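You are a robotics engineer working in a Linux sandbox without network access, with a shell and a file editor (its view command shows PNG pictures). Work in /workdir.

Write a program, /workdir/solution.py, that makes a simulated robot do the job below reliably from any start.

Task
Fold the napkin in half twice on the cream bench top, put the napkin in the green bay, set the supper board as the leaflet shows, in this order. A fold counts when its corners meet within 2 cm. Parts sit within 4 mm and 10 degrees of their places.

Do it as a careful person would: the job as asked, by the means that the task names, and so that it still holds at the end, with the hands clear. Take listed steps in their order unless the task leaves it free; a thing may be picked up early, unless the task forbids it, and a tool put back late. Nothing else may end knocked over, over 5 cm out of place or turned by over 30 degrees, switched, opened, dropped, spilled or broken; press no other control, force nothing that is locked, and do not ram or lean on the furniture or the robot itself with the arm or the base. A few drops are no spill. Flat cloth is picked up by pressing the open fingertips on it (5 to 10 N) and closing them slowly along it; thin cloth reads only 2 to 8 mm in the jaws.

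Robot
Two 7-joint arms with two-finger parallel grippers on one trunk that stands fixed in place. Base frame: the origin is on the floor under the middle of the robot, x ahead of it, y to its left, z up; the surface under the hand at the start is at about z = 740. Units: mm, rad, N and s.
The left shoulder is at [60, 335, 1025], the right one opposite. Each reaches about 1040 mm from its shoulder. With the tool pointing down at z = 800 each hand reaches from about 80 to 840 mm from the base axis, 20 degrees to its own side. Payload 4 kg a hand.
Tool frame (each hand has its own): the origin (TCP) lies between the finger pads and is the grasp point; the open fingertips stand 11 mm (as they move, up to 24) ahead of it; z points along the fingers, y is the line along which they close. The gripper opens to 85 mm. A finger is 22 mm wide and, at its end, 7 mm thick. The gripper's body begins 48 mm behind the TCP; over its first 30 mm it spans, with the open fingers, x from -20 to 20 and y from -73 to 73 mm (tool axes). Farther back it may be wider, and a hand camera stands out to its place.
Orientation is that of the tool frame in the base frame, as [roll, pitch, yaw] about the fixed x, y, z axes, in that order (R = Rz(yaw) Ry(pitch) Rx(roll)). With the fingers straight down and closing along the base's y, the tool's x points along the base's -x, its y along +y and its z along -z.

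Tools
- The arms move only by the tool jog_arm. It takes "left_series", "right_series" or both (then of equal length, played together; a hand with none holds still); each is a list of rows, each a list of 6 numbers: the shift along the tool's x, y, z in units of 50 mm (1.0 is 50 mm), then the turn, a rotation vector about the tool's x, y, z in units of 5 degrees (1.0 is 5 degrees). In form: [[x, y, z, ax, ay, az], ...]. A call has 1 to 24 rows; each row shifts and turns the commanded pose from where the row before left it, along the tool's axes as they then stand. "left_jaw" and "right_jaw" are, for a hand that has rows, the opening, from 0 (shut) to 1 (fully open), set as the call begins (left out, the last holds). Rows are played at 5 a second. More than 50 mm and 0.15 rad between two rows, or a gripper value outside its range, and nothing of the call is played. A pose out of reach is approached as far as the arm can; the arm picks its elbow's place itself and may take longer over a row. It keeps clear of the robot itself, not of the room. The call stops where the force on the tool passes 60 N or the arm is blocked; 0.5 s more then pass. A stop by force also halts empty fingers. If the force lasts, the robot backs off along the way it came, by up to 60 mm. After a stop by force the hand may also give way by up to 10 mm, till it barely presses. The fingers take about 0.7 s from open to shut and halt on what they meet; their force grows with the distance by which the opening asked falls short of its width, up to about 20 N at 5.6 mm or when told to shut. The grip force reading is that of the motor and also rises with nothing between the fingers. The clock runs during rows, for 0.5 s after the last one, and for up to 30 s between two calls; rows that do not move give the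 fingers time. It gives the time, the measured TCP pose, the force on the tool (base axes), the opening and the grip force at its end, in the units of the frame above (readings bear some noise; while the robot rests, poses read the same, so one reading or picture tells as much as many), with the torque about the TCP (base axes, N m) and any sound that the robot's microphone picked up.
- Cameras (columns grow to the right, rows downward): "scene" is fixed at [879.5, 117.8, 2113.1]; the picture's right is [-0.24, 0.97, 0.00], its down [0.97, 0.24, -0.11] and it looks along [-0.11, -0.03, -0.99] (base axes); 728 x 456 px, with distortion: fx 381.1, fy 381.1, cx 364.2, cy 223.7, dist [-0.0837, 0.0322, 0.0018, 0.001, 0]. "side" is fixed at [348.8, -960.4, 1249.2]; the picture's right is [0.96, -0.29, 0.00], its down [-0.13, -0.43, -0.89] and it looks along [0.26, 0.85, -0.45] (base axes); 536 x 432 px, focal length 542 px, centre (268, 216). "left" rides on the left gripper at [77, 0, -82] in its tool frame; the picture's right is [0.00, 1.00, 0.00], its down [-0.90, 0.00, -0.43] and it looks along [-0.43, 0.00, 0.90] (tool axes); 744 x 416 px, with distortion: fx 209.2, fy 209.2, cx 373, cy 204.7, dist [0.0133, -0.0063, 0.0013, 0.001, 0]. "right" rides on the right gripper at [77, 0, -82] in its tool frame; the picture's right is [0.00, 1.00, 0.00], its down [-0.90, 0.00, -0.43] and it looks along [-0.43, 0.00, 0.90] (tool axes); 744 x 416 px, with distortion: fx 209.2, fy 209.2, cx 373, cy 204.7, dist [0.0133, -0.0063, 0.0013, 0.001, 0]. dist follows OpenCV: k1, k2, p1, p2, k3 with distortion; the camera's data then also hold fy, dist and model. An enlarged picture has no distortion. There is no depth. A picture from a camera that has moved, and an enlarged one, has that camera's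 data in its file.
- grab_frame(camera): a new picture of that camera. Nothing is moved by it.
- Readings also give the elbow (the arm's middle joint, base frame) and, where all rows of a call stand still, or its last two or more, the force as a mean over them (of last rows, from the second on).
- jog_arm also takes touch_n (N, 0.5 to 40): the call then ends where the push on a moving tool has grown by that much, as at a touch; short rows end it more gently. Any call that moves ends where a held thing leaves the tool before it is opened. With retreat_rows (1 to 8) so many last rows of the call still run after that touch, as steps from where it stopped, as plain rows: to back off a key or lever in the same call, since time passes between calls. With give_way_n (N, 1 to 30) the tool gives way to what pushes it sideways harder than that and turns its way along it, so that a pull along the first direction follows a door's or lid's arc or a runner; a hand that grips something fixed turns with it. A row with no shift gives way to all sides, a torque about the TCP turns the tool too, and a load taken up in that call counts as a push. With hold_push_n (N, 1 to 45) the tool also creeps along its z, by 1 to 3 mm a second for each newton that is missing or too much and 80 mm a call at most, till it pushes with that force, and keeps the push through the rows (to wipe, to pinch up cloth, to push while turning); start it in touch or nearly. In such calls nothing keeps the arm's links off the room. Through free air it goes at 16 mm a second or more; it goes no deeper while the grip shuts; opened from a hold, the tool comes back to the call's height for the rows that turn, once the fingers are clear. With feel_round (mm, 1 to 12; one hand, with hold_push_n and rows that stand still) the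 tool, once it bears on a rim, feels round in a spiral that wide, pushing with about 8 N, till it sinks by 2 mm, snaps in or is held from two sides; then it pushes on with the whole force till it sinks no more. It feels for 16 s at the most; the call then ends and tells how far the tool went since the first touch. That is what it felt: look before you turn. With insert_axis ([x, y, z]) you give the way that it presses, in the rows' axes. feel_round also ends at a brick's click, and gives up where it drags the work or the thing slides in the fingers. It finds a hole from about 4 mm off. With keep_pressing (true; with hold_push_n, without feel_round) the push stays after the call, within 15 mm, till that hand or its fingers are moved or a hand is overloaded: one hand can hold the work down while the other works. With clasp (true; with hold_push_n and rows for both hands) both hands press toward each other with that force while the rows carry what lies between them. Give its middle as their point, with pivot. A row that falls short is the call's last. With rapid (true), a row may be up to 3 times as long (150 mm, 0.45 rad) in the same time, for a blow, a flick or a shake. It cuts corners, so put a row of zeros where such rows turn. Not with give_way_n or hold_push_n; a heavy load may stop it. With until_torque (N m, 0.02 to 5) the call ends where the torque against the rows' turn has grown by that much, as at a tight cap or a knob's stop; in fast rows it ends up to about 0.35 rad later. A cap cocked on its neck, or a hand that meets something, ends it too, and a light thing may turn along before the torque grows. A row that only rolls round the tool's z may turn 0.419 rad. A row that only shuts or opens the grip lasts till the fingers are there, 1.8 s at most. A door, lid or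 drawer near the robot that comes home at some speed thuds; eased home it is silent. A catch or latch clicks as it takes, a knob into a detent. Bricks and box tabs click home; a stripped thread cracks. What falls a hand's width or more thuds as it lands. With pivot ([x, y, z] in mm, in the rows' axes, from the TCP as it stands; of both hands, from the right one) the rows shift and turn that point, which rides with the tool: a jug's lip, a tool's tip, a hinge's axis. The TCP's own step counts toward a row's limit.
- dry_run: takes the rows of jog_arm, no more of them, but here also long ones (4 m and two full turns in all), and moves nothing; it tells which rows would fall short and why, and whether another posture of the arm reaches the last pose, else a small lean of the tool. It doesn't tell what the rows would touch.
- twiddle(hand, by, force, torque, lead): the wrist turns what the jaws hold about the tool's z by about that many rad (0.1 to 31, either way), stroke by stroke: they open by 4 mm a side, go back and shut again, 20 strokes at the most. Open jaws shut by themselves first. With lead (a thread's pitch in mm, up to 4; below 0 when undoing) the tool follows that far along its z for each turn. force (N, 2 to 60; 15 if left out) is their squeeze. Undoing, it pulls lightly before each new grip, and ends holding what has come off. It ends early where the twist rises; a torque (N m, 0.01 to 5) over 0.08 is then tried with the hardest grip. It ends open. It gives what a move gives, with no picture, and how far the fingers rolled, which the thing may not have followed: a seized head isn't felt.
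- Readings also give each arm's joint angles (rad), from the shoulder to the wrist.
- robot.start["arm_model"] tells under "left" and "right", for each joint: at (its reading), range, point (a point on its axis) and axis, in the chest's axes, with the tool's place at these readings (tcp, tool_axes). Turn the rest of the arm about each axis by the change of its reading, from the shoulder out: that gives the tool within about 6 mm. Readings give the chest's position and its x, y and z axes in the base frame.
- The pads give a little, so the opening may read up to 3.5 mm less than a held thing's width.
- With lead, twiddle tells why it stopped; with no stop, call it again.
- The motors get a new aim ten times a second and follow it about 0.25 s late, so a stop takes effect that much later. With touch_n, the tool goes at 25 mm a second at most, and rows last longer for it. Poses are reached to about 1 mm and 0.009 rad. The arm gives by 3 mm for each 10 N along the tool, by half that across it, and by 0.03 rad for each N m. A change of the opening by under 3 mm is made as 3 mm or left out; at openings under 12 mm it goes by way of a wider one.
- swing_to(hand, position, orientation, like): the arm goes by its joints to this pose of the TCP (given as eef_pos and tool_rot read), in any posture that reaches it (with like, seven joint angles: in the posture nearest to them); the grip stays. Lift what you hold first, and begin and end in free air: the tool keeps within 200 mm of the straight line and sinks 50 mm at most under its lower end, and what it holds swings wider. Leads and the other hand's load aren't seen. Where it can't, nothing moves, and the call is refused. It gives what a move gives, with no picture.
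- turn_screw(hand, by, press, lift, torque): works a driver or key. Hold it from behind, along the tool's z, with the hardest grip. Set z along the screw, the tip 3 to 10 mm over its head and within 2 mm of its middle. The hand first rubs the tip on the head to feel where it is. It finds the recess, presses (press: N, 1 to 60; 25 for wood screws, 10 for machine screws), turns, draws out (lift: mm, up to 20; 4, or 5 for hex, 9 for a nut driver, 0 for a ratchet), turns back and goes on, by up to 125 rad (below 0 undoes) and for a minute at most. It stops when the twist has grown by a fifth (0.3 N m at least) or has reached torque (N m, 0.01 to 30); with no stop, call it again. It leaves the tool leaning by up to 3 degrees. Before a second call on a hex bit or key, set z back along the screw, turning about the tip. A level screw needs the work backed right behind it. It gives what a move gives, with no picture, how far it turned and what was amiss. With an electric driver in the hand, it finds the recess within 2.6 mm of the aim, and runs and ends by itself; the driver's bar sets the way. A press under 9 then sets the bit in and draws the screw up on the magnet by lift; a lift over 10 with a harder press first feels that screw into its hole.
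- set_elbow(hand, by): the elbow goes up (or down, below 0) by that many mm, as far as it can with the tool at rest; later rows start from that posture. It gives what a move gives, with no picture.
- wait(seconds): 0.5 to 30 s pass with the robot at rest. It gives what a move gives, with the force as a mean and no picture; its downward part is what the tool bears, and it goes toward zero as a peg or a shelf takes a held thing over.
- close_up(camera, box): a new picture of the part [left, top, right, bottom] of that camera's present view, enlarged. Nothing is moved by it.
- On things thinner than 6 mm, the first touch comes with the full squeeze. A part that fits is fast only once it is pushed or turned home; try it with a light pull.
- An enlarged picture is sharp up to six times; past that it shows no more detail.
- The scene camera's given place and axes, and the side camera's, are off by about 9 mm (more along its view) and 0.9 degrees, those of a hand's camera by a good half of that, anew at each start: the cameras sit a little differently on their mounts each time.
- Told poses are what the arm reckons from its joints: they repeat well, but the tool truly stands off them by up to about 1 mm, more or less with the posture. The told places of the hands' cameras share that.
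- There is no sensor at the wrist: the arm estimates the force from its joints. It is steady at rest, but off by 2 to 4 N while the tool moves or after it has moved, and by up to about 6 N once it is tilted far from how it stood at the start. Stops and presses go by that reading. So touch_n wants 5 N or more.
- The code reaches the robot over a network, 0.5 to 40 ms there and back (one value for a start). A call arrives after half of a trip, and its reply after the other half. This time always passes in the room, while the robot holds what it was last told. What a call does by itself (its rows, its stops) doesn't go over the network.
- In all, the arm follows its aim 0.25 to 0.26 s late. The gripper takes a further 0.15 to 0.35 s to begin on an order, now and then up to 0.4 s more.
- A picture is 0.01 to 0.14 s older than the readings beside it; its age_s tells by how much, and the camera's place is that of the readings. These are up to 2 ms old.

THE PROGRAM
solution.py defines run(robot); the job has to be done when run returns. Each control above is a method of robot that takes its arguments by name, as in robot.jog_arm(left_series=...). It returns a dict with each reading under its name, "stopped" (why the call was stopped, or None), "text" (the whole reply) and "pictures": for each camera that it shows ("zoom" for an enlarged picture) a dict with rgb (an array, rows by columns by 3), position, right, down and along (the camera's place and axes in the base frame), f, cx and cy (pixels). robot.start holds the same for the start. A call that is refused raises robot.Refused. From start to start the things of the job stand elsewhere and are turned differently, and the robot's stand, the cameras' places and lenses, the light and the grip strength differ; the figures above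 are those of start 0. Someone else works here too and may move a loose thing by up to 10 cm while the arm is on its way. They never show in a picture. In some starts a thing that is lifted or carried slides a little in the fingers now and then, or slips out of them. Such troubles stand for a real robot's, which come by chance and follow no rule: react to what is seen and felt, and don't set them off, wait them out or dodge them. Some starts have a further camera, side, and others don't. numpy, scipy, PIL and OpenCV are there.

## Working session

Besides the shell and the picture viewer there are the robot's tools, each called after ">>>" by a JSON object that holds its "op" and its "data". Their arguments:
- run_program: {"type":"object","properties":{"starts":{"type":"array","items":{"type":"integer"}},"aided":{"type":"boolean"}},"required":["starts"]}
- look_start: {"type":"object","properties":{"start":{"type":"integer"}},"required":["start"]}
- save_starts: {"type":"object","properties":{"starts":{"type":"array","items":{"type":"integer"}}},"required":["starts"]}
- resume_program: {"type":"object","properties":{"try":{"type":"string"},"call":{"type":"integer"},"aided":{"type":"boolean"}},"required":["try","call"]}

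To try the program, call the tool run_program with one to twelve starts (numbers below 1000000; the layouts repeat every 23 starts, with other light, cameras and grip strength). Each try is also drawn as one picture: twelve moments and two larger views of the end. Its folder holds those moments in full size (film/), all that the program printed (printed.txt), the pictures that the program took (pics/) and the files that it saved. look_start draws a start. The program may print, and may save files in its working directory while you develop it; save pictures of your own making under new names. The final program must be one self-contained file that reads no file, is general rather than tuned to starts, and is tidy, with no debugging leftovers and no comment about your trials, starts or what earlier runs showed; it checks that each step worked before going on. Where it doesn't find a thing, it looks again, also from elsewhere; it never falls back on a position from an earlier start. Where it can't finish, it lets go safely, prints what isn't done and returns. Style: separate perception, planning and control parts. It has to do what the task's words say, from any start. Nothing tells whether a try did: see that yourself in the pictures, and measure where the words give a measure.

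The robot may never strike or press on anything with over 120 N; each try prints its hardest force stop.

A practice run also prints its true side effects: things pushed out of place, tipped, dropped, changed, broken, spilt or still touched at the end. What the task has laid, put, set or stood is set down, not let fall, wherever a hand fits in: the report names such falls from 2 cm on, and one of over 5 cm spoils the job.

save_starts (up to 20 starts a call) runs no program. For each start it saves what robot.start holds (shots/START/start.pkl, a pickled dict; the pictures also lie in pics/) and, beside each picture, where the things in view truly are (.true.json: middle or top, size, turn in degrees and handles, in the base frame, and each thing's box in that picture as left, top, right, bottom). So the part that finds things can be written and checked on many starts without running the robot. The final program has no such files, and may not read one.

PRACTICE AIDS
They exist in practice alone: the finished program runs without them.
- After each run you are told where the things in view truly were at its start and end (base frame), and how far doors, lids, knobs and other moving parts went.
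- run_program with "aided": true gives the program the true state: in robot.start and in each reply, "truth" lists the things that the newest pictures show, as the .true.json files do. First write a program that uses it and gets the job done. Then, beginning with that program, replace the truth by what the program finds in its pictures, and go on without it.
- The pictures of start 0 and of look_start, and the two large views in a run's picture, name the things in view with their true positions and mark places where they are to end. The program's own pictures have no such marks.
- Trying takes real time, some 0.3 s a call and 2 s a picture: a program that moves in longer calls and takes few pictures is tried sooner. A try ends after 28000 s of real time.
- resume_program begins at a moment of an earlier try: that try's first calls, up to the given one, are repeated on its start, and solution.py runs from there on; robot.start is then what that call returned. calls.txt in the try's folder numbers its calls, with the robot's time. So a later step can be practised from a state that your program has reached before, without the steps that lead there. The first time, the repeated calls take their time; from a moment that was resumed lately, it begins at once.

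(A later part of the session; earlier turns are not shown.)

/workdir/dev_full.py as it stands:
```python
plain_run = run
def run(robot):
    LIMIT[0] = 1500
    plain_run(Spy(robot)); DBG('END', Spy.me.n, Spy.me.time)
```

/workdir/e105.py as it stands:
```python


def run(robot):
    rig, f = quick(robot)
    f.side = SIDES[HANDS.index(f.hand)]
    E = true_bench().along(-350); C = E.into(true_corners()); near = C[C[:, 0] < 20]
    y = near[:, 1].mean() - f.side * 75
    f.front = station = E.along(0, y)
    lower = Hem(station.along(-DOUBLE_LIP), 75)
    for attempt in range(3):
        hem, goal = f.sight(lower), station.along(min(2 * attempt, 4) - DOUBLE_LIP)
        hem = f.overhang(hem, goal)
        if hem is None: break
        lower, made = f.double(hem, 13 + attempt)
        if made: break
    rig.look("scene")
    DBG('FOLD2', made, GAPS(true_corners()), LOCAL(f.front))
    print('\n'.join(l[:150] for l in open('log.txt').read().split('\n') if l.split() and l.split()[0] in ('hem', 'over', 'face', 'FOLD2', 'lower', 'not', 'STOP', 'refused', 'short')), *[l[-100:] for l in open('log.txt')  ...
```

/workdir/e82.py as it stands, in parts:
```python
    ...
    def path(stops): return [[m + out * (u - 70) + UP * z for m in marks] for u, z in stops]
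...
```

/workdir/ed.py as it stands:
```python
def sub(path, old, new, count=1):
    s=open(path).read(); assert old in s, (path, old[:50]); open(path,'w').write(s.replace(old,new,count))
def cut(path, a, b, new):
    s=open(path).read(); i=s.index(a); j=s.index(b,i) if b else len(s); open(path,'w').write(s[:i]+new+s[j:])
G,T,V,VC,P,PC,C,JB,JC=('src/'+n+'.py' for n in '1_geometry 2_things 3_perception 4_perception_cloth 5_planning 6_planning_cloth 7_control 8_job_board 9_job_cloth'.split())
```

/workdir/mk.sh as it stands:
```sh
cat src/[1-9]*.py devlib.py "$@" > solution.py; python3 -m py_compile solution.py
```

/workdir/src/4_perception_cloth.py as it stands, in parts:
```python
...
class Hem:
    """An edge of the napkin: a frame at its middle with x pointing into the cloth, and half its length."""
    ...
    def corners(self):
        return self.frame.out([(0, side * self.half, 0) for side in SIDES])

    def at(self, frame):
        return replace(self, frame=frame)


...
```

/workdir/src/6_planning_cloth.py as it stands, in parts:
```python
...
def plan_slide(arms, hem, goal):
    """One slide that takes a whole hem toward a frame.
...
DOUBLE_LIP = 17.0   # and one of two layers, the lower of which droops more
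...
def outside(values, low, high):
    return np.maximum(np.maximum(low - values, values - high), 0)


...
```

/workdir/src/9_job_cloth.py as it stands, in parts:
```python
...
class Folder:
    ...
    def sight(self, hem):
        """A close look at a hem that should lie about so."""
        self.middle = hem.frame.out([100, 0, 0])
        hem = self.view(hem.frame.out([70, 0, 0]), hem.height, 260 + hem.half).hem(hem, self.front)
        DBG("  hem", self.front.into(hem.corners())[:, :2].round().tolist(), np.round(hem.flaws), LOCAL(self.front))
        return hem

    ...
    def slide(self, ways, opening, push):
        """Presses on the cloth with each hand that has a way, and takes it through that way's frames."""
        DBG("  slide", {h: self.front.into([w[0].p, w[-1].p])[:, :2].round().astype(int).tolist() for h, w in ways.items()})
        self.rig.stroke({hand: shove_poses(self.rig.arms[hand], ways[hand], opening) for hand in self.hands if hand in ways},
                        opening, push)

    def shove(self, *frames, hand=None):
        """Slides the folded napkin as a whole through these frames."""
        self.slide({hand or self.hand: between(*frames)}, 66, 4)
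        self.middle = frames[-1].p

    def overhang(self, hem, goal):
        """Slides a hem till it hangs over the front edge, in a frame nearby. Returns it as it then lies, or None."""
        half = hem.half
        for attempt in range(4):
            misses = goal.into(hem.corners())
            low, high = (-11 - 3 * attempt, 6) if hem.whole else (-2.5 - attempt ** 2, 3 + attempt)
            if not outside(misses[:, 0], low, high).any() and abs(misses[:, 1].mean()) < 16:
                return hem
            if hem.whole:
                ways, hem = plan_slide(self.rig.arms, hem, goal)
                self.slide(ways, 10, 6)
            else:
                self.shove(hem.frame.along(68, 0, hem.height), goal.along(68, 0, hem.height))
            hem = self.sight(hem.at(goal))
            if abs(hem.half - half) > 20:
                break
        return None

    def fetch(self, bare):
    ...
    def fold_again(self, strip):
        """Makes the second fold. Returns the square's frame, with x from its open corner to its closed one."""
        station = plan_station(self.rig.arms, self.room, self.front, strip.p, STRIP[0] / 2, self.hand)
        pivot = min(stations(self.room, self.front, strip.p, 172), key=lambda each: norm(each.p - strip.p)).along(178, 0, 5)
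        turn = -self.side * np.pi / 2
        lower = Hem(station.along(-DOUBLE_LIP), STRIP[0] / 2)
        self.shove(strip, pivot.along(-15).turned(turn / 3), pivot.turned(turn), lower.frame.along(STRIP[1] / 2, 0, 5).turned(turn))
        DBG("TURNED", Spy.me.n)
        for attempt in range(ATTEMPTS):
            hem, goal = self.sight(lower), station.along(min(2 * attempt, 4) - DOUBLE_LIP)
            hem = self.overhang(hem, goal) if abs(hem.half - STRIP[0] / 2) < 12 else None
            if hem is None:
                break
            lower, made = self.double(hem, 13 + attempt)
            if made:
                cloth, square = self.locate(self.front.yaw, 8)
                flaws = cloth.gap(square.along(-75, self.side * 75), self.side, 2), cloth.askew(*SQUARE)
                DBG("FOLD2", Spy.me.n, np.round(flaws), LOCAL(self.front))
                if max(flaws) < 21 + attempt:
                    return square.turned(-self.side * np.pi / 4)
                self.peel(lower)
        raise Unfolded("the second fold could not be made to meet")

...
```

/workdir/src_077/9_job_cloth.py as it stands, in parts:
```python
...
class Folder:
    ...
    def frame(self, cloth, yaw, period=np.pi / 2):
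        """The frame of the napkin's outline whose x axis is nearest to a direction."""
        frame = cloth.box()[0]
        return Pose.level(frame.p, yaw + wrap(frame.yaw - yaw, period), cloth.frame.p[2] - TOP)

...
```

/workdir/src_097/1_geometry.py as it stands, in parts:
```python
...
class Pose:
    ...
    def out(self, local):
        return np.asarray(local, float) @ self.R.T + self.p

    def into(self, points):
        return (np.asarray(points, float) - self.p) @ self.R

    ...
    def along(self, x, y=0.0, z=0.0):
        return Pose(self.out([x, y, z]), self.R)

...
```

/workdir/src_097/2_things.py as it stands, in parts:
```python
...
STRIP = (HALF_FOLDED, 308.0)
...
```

```bash
cd /workdir && python3 - <<'EOF'
import glob,re
for d in sorted(glob.glob('runs/09[1-6]_*')):
    try: L=open(d+'/log.txt').read().split('\n')
    except: continue
    on=False; out=[]
    for l in L:
        if l.startswith('TURNED'): on=True
        if on and l.startswith('  hem '):
            h=eval(re.match(r'  hem (\[\[.*?\]\])',l).group(1)); out.append('H(%d,%d y%d)'%(h[0][0],h[1][0],(h[0][1]+h[1][1])/2))
        if on and l.startswith('  slide'):
            w=list(eval(l[8:]).values())[0]; out.append('S(%+d,%+d)'%(w[1][0]-w[0][0],w[1][1]-w[0][1]))
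        if l.startswith('TAKEN') and on: on=False; out.append('|')
    if out: print(d[5:],' '.join(out))
EOF
grep -n "slide\|press" runs/105_start118/log.txt | cut -c1-170 | head -20
```

```text
091_start1 H(0,-15 y-58) S(-12,-7) H(-19,-20 y-70) |
091_start13 H(-23,-25 y140) |
091_start18 H(-21,-20 y69) |
091_start19 H(-16,-25 y20) |
091_start2 H(-25,-11 y79) S(-3,+10) H(-23,-19 y91) |
091_start20 H(-19,-15 y-127) |
091_start3 H(-28,-12 y76) S(-2,+0) H(-27,-17 y80) |
091_start4 H(-23,-21 y50) |
091_start5 H(-13,-19 y106) S(-5,+1) H(-16,-23 y107) |
091_start6 H(-17,-17 y47) |
091_start7 H(-22,-23 y120) |
091_start8 H(-20,-19 y1) |
092_start46 H(-24,-23 y25) |
092_start47 H(3,-20 y-48) S(-12,-13) H(-21,-22 y-70) |
092_start51 H(-22,-25 y127) |
092_start55 H(-11,-20 y36) S(-5,-1) H(-19,-22 y34) |
092_start56 H(-24,-21 y118) |
092_start57 H(-17,-18 y111) |
092_start58 H(-19,-15 y79) S(-4,+5) H(-22,-21 y82) |
092_start60 H(-22,-20 y143) |
092_start61 H(-3,-21 y72) S(-9,-10) H(-22,-23 y56) |
092_start62 H(-22,-18 y65) |
092_start65 H(-20,-26 y47) |
092_start66 H(-15,-20 y-51) |
093_start47 H(-6,-19 y-60) S(-8,-7) H(-19,-20 y-70) |
093_start56 H(-19,-17 y97) |
093_start71 H(-22,-20 y134) |
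093_start72 H(-20,-19 y105) |
093_start73 H(-20,-20 y20) |
093_start75 H(-21,-21 y106) |
093_start76 H(-19,-20 y113) |
093_start77 H(-21,-21 y-2) |
093_start82 H(-22,-21 y126) |
093_start84 H(-17,-19 y51) |
093_start86 H(-22,-21 y82) |
093_start89 H(-18,-17 y-118) |
3:  slide {'left': [[46, -2], [51, 0]]}
4:   press 1.0 [(array([ 0.2,  0.3, -2.7]), [-0.8, 0.7, 4.8], 0)]
7:  slide {'left': [[46, 0], [51, 0]]}
8:   press 1.7 [(array([ 0.9,  0.4, -2.7]), [-1.2, -0.5, 3.8], 0)]
19:  slide {'left': [[38, 1], [53, 0]]}
20:   press -0.2 [(array([ 0.9, -0.8, -2.9]), [-1.4, 0.1, 4.5], 0)]
23:  slide {'left': [[42, 1], [53, 0]]}
24:   press 1.4 [(array([ 1.4, -0.6, -3. ]), [-0.7, 0.6, 5.3], 0)]
27:  slide {'left': [[42, 1], [53, 0]]}
28:   press 0.7 [(array([ 0.5,  0.1, -2.9]), [0.2, 0.2, 4.9], 0)]
39:  slide {'left': [[39, -1], [55, 0]]}
40:   press 0.9 [(array([ 0.5, -0.6, -3. ]), [-0.9, 0.2, 4.8], 0)]
43:  slide {'left': [[42, 0], [55, 0]]}
44:   press 1.1 [(array([ 0.1, -0.1, -2.7]), [0.1, -0.9, 5.3], 0)]
47:  slide {'left': [[43, 1], [55, 0]]}
48:   press 2.4 [(array([ 0.7, -0.4, -2.8]), [-0.2, -0.8, 5.0], 0)]
51:  slide {'left': [[42, 0], [55, 0]]}
52:   press -0.1 [(array([ 0.2, -0.7, -2.7]), [0.3, -0.2, 4.3], 0)]
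```

```bash
cd /workdir && cat > /tmp/e.py <<'EOF'
import sys; sys.path.insert(0,'/workdir')
from ed import *
cut(JC,'''        half = hem.half
        for attempt in range(4):''','''            if abs(hem.half - half) > 20:''','''        half = hem.half
        for attempt in range(4 if hem.whole else 6):
            aim, misses = goal, goal.into(hem.corners())
            low, high = (-11 - 3 * attempt, 6) if hem.whole else (-2.5 - 0.1 * attempt ** 3, 3 + attempt / 2)
            if not outside(misses[:, 0], low, high).any() and abs(misses[:, 1].mean()) < 16:
                return hem
            if hem.whole:
                ways, hem = plan_slide(self.rig.arms, hem, goal)
                self.slide(ways, 10, 6)
            elif misses[:, 0].min() < low:      # the strip comes back only if it is drawn from behind
                aim = hem.frame.along(10 - misses[:, 0].min())
                self.shove(hem.frame.along(200, 0, hem.height), aim.along(200, 0, hem.height))
            else:
                self.shove(hem.frame.along(68, 0, hem.height), aim.along(68, 0, hem.height))
            hem = self.sight(hem.at(aim))
''')
sub(JC,"lower = Hem(station.along(-DOUBLE_LIP), STRIP[0] / 2)","lower = Hem(station.along(5 - DOUBLE_LIP), STRIP[0] / 2)")
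EOF
python3 /tmp/e.py && python3 final.py && sh mk.sh e105.py
```

```text
undefined set()
unused set()
lines 2581 longest 138
```

>>> {"op": "resume_program", "data": {"try": "098_start118", "call": 190, "aided": true}}

```text
start 118: the program ran to its end; ended at 526 s after 62 calls; force stops 0; side effects: none; picture: runs/107_start118/film.png
truly, at the start (base frame, mm): napkin middle [642.0, 238.0, 754.0], its own corners [[662.0, 276.0, 741.0], [729.0, 235.0, 741.0], [664.0, 151.0, 741.0], [513.0, 302.0, 741.0]], 36% lying open; cream bench top top [840.0, -20.0, 740.0], turned -90.0 degrees; green bay top [730.0, -90.0, 752.0], turned -90.0 degrees; milk bottle middle [767.0, -539.0, 786.0], turned 11.0 degrees; candle holder middle [565.0, 82.0, 757.0], turned 68.0 degrees; clementine middle [542.0, -185.0, 760.0], turned -102.0 degrees; mince pie middle [561.0, -258.0, 751.0], turned -92.0 degrees; mince pie middle [555.0, -371.0, 751.0], turned -87.0 degrees; candle middle [657.0, -518.0, 766.0], turned 120.0 degrees; candle ring middle [580.0, -13.0, 744.0], turned -16.0 degrees; carrot middle [715.0, -464.0, 749.0], turned 7.0 degrees; candle rest middle [555.0, -440.0, 748.0], turned -90.0 degrees; supper board middle [730.0, -190.0, 753.0], turned -90.0 degrees
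truly, at the end (base frame, mm): napkin middle [583.0, 324.0, 743.0], its own corners [[510.0, 402.0, 745.0], [507.0, 402.0, 744.0], [513.0, 403.0, 742.0], [513.0, 402.0, 741.0]], 26% lying open; cream bench top top [840.0, -20.0, 740.0], turned -90.0 degrees; green bay top [730.0, -90.0, 752.0], turned -90.0 degrees; milk bottle middle [767.0, -539.0, 786.0], turned 11.0 degrees; candle holder middle [565.0, 82.0, 757.0], turned 68.0 degrees; clementine middle [542.0, -185.0, 760.0], turned -102.0 degrees; mince pie middle [561.0, -258.0, 751.0], turned -92.0 degrees; mince pie middle [555.0, -371.0, 751.0], turned -87.0 degrees; candle middle [657.0, -518.0, 766.0], turned 120.0 degrees; candle ring middle [580.0, -13.0, 744.0], turned -16.0 degrees; carrot middle [715.0, -464.0, 749.0], turned 7.0 degrees; candle rest middle [555.0, -440.0, 748.0], turned -90.0 degrees
  hem [[-23.0, 72.0], [-22.0, -77.0]] [0. 3.] [[-18,76,-15],[-11,74,-24],[289,82,3],[289,80,4]]
  hem [[-8.0, 77.0], [-9.0, -73.0]] [0. 2.] [[-9,80,0],[-13,78,-1],[302,82,3],[303,80,4]]
  hem [[-15.0, 75.0], [-16.0, -74.0]] [1. 2.] [[-16,78,-4],[-18,78,-7],[296,82,4],[297,82,4]]
   over right 0.4 0.25 [0.74, 0.99, -0.86, 1.66, 2.13, 1.26, -0.78]
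   over left -0.6 0.4 [-1.6, 0.92, -1.2, 2.25, 2.42, -0.29, 0.13]
   face 0.0
   lower [[25.0, 83.0], [18.0, -71.0]] [2. 2.] s02  z 80 82 1 1 10:4 32:1 [[83,78,80],[80,76,82],[23,84,1],[23,82,1]]
FOLD2 True 10:3 20:4 21:6 30:5 31:7 32:1 [[20,82,5],[17,82,4],[23,84,2],[23,82,1]] , 2.2]), [-1.3, 3.8, -0.4])] s00  z 9 9 4 4 10:3 32:1 [[-17,78,9],[-20,76,9],[295,84,4],[296,82,4]]
```

>>> {"op": "resume_program", "data": {"try": "098_start116", "call": 160, "aided": true}}

```text
start 116: the program ran to its end; ended at 396 s after 63 calls; force stops 0; side effects: none; picture: runs/108_start116/film.png
truly, at the start (base frame, mm): napkin middle [280.0, 704.0, 754.0], its own corners [[283.0, 758.0, 741.0], [367.0, 730.0, 750.0], [384.0, 621.0, 742.0], [143.0, 700.0, 741.0]], 36% lying open; cream bench top top [573.0, 615.0, 740.0], turned -45.0 degrees; green bay top [545.0, 488.0, 752.0], turned -45.0 degrees; milk bottle middle [797.0, 117.0, 786.0], turned 117.0 degrees; candle holder middle [438.0, 373.0, 757.0], turned 46.0 degrees; clementine middle [485.0, 300.0, 760.0], turned -23.0 degrees; mince pie middle [543.0, 239.0, 751.0], turned -53.0 degrees; mince pie middle [587.0, 159.0, 751.0], turned 54.0 degrees; candle middle [658.0, 185.0, 766.0], turned 51.0 degrees; candle ring middle [358.0, 395.0, 744.0], turned 169.0 degrees; carrot middle [764.0, 202.0, 749.0], turned 40.0 degrees; supper board middle [615.0, 417.0, 753.0], turned -45.0 degrees; leaflet middle [821.0, 586.0, 873.0], turned -53.0 degrees
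truly, at the end (base frame, mm): napkin middle [259.0, 564.0, 744.0], its own corners [[151.0, 567.0, 747.0], [156.0, 568.0, 748.0], [155.0, 558.0, 741.0], [150.0, 567.0, 741.0]], 26% lying open; cream bench top top [573.0, 615.0, 740.0], turned -45.0 degrees; green bay top [545.0, 488.0, 752.0], turned -45.0 degrees; milk bottle middle [797.0, 117.0, 786.0], turned 117.0 degrees; candle holder middle [438.0, 373.0, 757.0], turned 46.0 degrees; clementine middle [485.0, 300.0, 760.0], turned -23.0 degrees; mince pie middle [543.0, 239.0, 751.0], turned -53.0 degrees; mince pie middle [587.0, 159.0, 751.0], turned 54.0 degrees; candle middle [658.0, 185.0, 766.0], turned 51.0 degrees; candle ring middle [358.0, 395.0, 744.0], turned 169.0 degrees; carrot middle [764.0, 202.0, 749.0], turned 40.0 degrees
  hem [[-20.0, 76.0], [-24.0, -74.0]] [2. 4.] [[-14,76,-20],[-20,74,-11],[271,93,7],[269,100,8]]
  hem [[-15.0, 66.0], [-9.0, -82.0]] [1. 4.] [[-19,66,-10],[-19,63,-2],[286,93,7],[284,100,8]]
  hem [[-17.0, 72.0], [-14.0, -78.0]] [1. 3.] [[-18,72,-13],[-19,70,-6],[286,91,7],[285,98,8]]
   over right 0.8 0.55 [0.66, 1.08, -0.97, 1.42, 1.14, 0.09, 0.72]
   over left -1.0 0.4 [-1.89, 0.73, 0.38, 2.2, -0.69, 1.58, -2.1]
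   face 0.0
   lower [[33.0, 84.0], [26.0, -66.0]] [6. 3.] s02  z 84 84 1 5 10:4 32:13 [[77,73,84],[78,69,84],[27,76,1],[33,88,5]]
FOLD2 True 10:5 20:12 21:12 30:6 31:9 32:10 [[18,87,7],[22,84,8],[14,78,1],[17,88,1]] ]), [-1.5, -0.5, -0.2])] s00  z 10 10 7 8 10:4 32:8 [[-25,71,10],[-24,68,10],[282,87,7],[281,95,8]]
```

>>> {"op": "resume_program", "data": {"try": "098_start119", "call": 146, "aided": true}}

```text
start 119: the program ran to its end; ended at 417 s after 62 calls; force stops 0; side effects: none; picture: runs/109_start119/film.png
truly, at the start (base frame, mm): napkin middle [659.0, 286.0, 753.0], its own corners [[683.0, 293.0, 741.0], [741.0, 230.0, 741.0], [621.0, 135.0, 741.0], [571.0, 405.0, 741.0]], 40% lying open; cream bench top top [840.0, -20.0, 740.0], turned -90.0 degrees; green bay top [730.0, -90.0, 752.0], turned -90.0 degrees; milk bottle middle [618.0, -532.0, 786.0], turned -59.0 degrees; candle holder middle [546.0, -121.0, 757.0], turned -148.0 degrees; clementine middle [573.0, -230.0, 760.0], turned -22.0 degrees; mince pie middle [575.0, 68.0, 751.0], turned -61.0 degrees; mince pie middle [839.0, -514.0, 751.0], turned -5.0 degrees; candle middle [512.0, -244.0, 766.0], turned -45.0 degrees; candle ring middle [676.0, 72.0, 744.0], turned -100.0 degrees; carrot middle [679.0, -455.0, 749.0], turned -15.0 degrees; candle rest middle [555.0, -440.0, 748.0], turned -90.0 degrees; supper board middle [730.0, -190.0, 753.0], turned -90.0 degrees
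truly, at the end (base frame, mm): napkin middle [598.0, 306.0, 743.0], its own corners [[520.0, 383.0, 741.0], [520.0, 378.0, 747.0], [524.0, 380.0, 741.0], [524.0, 384.0, 742.0]], 27% lying open; cream bench top top [840.0, -20.0, 740.0], turned -90.0 degrees; green bay top [730.0, -90.0, 752.0], turned -90.0 degrees; milk bottle middle [618.0, -532.0, 786.0], turned -59.0 degrees; candle holder middle [546.0, -121.0, 757.0], turned -148.0 degrees; clementine middle [573.0, -230.0, 760.0], turned -22.0 degrees; mince pie middle [575.0, 68.0, 751.0], turned -61.0 degrees; mince pie middle [839.0, -514.0, 751.0], turned -5.0 degrees; candle middle [512.0, -244.0, 766.0], turned -45.0 degrees; candle ring middle [676.0, 72.0, 744.0], turned -100.0 degrees; carrot middle [679.0, -455.0, 749.0], turned -15.0 degrees; candle rest middle [555.0, -440.0, 748.0], turned -90.0 degrees
  hem [[-20.0, 76.0], [-19.0, -74.0]] [3. 5.] [[-6,78,-20],[-20,72,-14],[287,86,3],[288,90,1]]
  hem [[-9.0, 75.0], [-8.0, -73.0]] [2. 5.] [[-6,78,-12],[-14,74,0],[298,86,3],[299,90,1]]
  hem [[-17.0, 75.0], [-16.0, -75.0]] [2. 5.] [[-8,76,-16],[-20,72,-6],[291,84,3],[292,88,1]]
   over right 0.4 0.25 [0.72, 0.97, -0.86, 1.71, 2.14, 1.26, -0.8]
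   over left -0.6 0.25 [-1.66, 1.17, -1.31, 2.35, 2.24, -0.07, 0.49]
   face 0.0
   lower [[34.0, 72.0], [38.0, -79.0]] [2. 2.] s02  z 85 85 1 7 10:6 32:7 [[82,76,85],[82,70,85],[34,72,1],[34,76,7]]
FOLD2 True 10:8 20:5 21:7 30:4 31:9 32:4 [[30,76,1],[30,70,7],[34,72,1],[34,76,2]] .4, 3.2]), [2.6, 3.4, 6.1])] s00  z 6 7 3 1 10:5 32:5 [[-22,76,6],[-22,72,7],[291,82,3],[292,88,1]]
```

>>> {"op": "resume_program", "data": {"try": "093_start73", "call": 141, "aided": true}}

```text
start 73: the program ran to its end; ended at 376 s after 62 calls; force stops 0; side effects: none; picture: runs/110_start73/film.png
truly, at the start (base frame, mm): napkin middle [659.0, 286.0, 753.0], its own corners [[683.0, 293.0, 741.0], [741.0, 230.0, 741.0], [621.0, 135.0, 741.0], [571.0, 405.0, 741.0]], 40% lying open; cream bench top top [840.0, -20.0, 740.0], turned -90.0 degrees; green bay top [730.0, -90.0, 752.0], turned -90.0 degrees; milk bottle middle [618.0, -532.0, 786.0], turned -59.0 degrees; candle holder middle [546.0, -121.0, 757.0], turned -148.0 degrees; clementine middle [573.0, -230.0, 760.0], turned -22.0 degrees; mince pie middle [575.0, 68.0, 751.0], turned -61.0 degrees; mince pie middle [839.0, -514.0, 751.0], turned -5.0 degrees; candle middle [512.0, -244.0, 766.0], turned -45.0 degrees; candle ring middle [676.0, 72.0, 744.0], turned -100.0 degrees; carrot middle [679.0, -455.0, 749.0], turned -15.0 degrees; candle rest middle [555.0, -440.0, 748.0], turned -90.0 degrees; supper board middle [730.0, -190.0, 753.0], turned -90.0 degrees
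truly, at the end (base frame, mm): napkin middle [597.0, 302.0, 744.0], its own corners [[521.0, 382.0, 742.0], [523.0, 377.0, 747.0], [524.0, 375.0, 741.0], [524.0, 380.0, 742.0]], 25% lying open; cream bench top top [840.0, -20.0, 740.0], turned -90.0 degrees; green bay top [730.0, -90.0, 752.0], turned -90.0 degrees; milk bottle middle [618.0, -532.0, 786.0], turned -59.0 degrees; candle holder middle [546.0, -121.0, 757.0], turned -148.0 degrees; clementine middle [573.0, -230.0, 760.0], turned -22.0 degrees; mince pie middle [575.0, 68.0, 751.0], turned -61.0 degrees; mince pie middle [839.0, -514.0, 751.0], turned -5.0 degrees; candle middle [512.0, -244.0, 766.0], turned -45.0 degrees; candle ring middle [676.0, 72.0, 744.0], turned -100.0 degrees; carrot middle [679.0, -455.0, 749.0], turned -15.0 degrees; candle rest middle [555.0, -440.0, 748.0], turned -90.0 degrees
  hem [[-21.0, 75.0], [-21.0, -75.0]] [4. 5.] [[-5,78,-19],[-20,72,-13],[289,78,2],[288,88,1]]
  hem [[-9.0, 73.0], [-10.0, -76.0]] [3. 5.] [[-2,76,-13],[-12,72,1],[299,78,2],[299,86,1]]
  hem [[-15.0, 75.0], [-17.0, -74.0]] [3. 5.] [[-6,78,-14],[-18,74,-3],[295,76,2],[294,86,1]]
   over right 0.4 0.25 [0.73, 0.97, -0.85, 1.7, 2.13, 1.25, -0.79]
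   over left -0.6 0.25 [-1.66, 1.18, -1.32, 2.35, 2.31, -0.07, 0.43]
   face 0.0
   lower [[35.0, 68.0], [38.0, -84.0]] [2. 2.] s02  z 82 82 1 3 10:6 32:6 [[83,78,82],[84,72,82],[34,66,1],[35,72,3]]
FOLD2 True 10:7 20:8 21:6 30:4 31:6 32:5 [[31,74,2],[33,68,7],[34,66,1],[34,72,2]] 2, 2. ]), [1.1, -3.3, 2.4])] s00  z 5 6 2 1 10:5 32:9 [[-19,78,5],[-19,74,6],[294,78,2],[293,86,1]]
```

```bash
cd /workdir
sh mk.sh dev_full.py; cat lg.py; cat st.py
```

```text
import sys,re,glob,json
import numpy as np
# lg.py run [starts] : compact history of the face-grasp job
def C(l):
    m=re.findall(r'\[\[-?\d+,-?\d+,-?\d+\].*\]\]',l); return np.array(json.loads(m[-1])) if m else None
def mx(c): return int(max(np.linalg.norm(a-b) for a in c for b in c))
def near(c): return '/'.join('%d,%d'%(q[0],q[2]) for q in c if q[0]<5)
def nums(s): return ','.join(str(int(float(x))) for x in s.split())
for d in sorted(glob.glob(f'runs/{sys.argv[1]}_start*'),key=lambda d:int(d.split('start')[1])):
    s=d.split('start')[1]
    if len(sys.argv)>2 and s not in sys.argv[2:]: continue
    out=[]
    for l in open(d+'/log.txt').read().split('\n'):
        w=l.split()
        if not w: continue
        c=C(l)
        if w[0]=='pull': out.append('pull')
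        elif w[0]=='pinch' and w[2]=='0.0,': out.append('MISS')
        elif w[0]=='slide': out.append('sl%d'%l.count(':'))
        elif w[0]=='hem': out.append('h['+nums(re.findall(r'\]\] \[([^\]]*)\]',l)[0])+']'+('<'+near(c)+'>' if c is not None else ''))
        elif w[0]=='shut': out.append('W'+'/'.join(re.findall(r'\((\d+\.\d), array',l))+('<'+near(c)+'>' if c is not None else ''))
        elif w[0]=='lower': out.append('L['+nums(re.findall(r'\]\] \[([^\]]*)\]',l)[0])+']')
        elif w[0]=='FOLD1':
            g=''
            if c is not None: D=np.linalg.norm(c[:,None]-c,axis=2); g='=%d/%d'%min(((D[0,1],D[2,3]),(D[0,3],D[1,2])),key=sum)
            out.append('\n    F1@%s[%s]%s'%(w[1],nums(l.split('[')[1].split(']')[0]),g))
        elif w[0]=='FOLD2': out.append('\n    F2@%s[%s]%s'%(w[1],nums(l.split('[')[1].split(']')[0]),'=%d'%mx(c) if c is not None else ''))
        elif w[0] in('TAKEN','PEEL','TURNED','DONE'): out.append(w[0][:2]+'@'+w[1])
        elif w[0]=='diamond': out.append('dia(%s)'%','.join(w[2:5])+('<'+near(c)+'>' if c is not None else ''))
        elif w[:2]==['over','bay']: out.append('ob'+w[3])
        elif w[0]=='delivery': out.append('del:'+w[1][0]+w[2])
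        elif w[:2]==['in','bay']: out.append('BAY'+l.split(w[2],1)[1].split('[[')[0].replace('  ',' ')+('=%d'%mx(c) if c is not None else ''))
        elif w[0]=='at' and max(int(x) for x in re.findall(r'\((\d+), \d+\.\d\)',l))>8: out.append('!at'+l.strip()[2:60])
        elif w[0]=='not' or 'STOP' in l or w[0]=='short' or l.startswith('the ') or l.startswith('no '): out.append('!'+l.strip()[:44])
    print(s,' '.join(out))
import sys,re,glob,json
import numpy as np
def C(l):
    m=re.findall(r'\[\[-?\d+,-?\d+,-?\d+\].*\]\]',l); return np.array(json.loads(m[-1])) if m else None
def mx(c): return int(max(np.linalg.norm(a-b) for a in c for b in c))
for run in sys.argv[1:]:
  for d in sorted(glob.glob(f'runs/{run}_start*'),key=lambda d:int(d.split('start')[1])):
    try: L=open(d+'/log.txt').read().split('\n')
    except OSError: continue
    stage=1; hem=None; f1=None; nh=0
    for l in L:
        w=l.split()
        if not w: continue
        c=C(l)
        if w[0]=='FOLD1' and c is not None: f1=c
        if w[0]=='TURNED': stage=2; tn=w[1]; nh=0
        if w[0]=='hem' and c is not None: hem=c; nh+=1
        if w[0]=='shut' and c is not None: shut=c; W=re.findall(r'\((\d+\.\d), array',l)
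        if w[0]=='FOLD2' and c is not None:
            i=[k for k in range(4) if hem[k,0]<20]
            i.sort(key=lambda k:shut[k,2])
            print(d[5:],'TU',tn,nh,'f1',(f1[i[0]]-f1[i[1]]).tolist(),'hem',hem[i].tolist(),'shut',shut[i].tolist(),W,'F2',mx(c))
```

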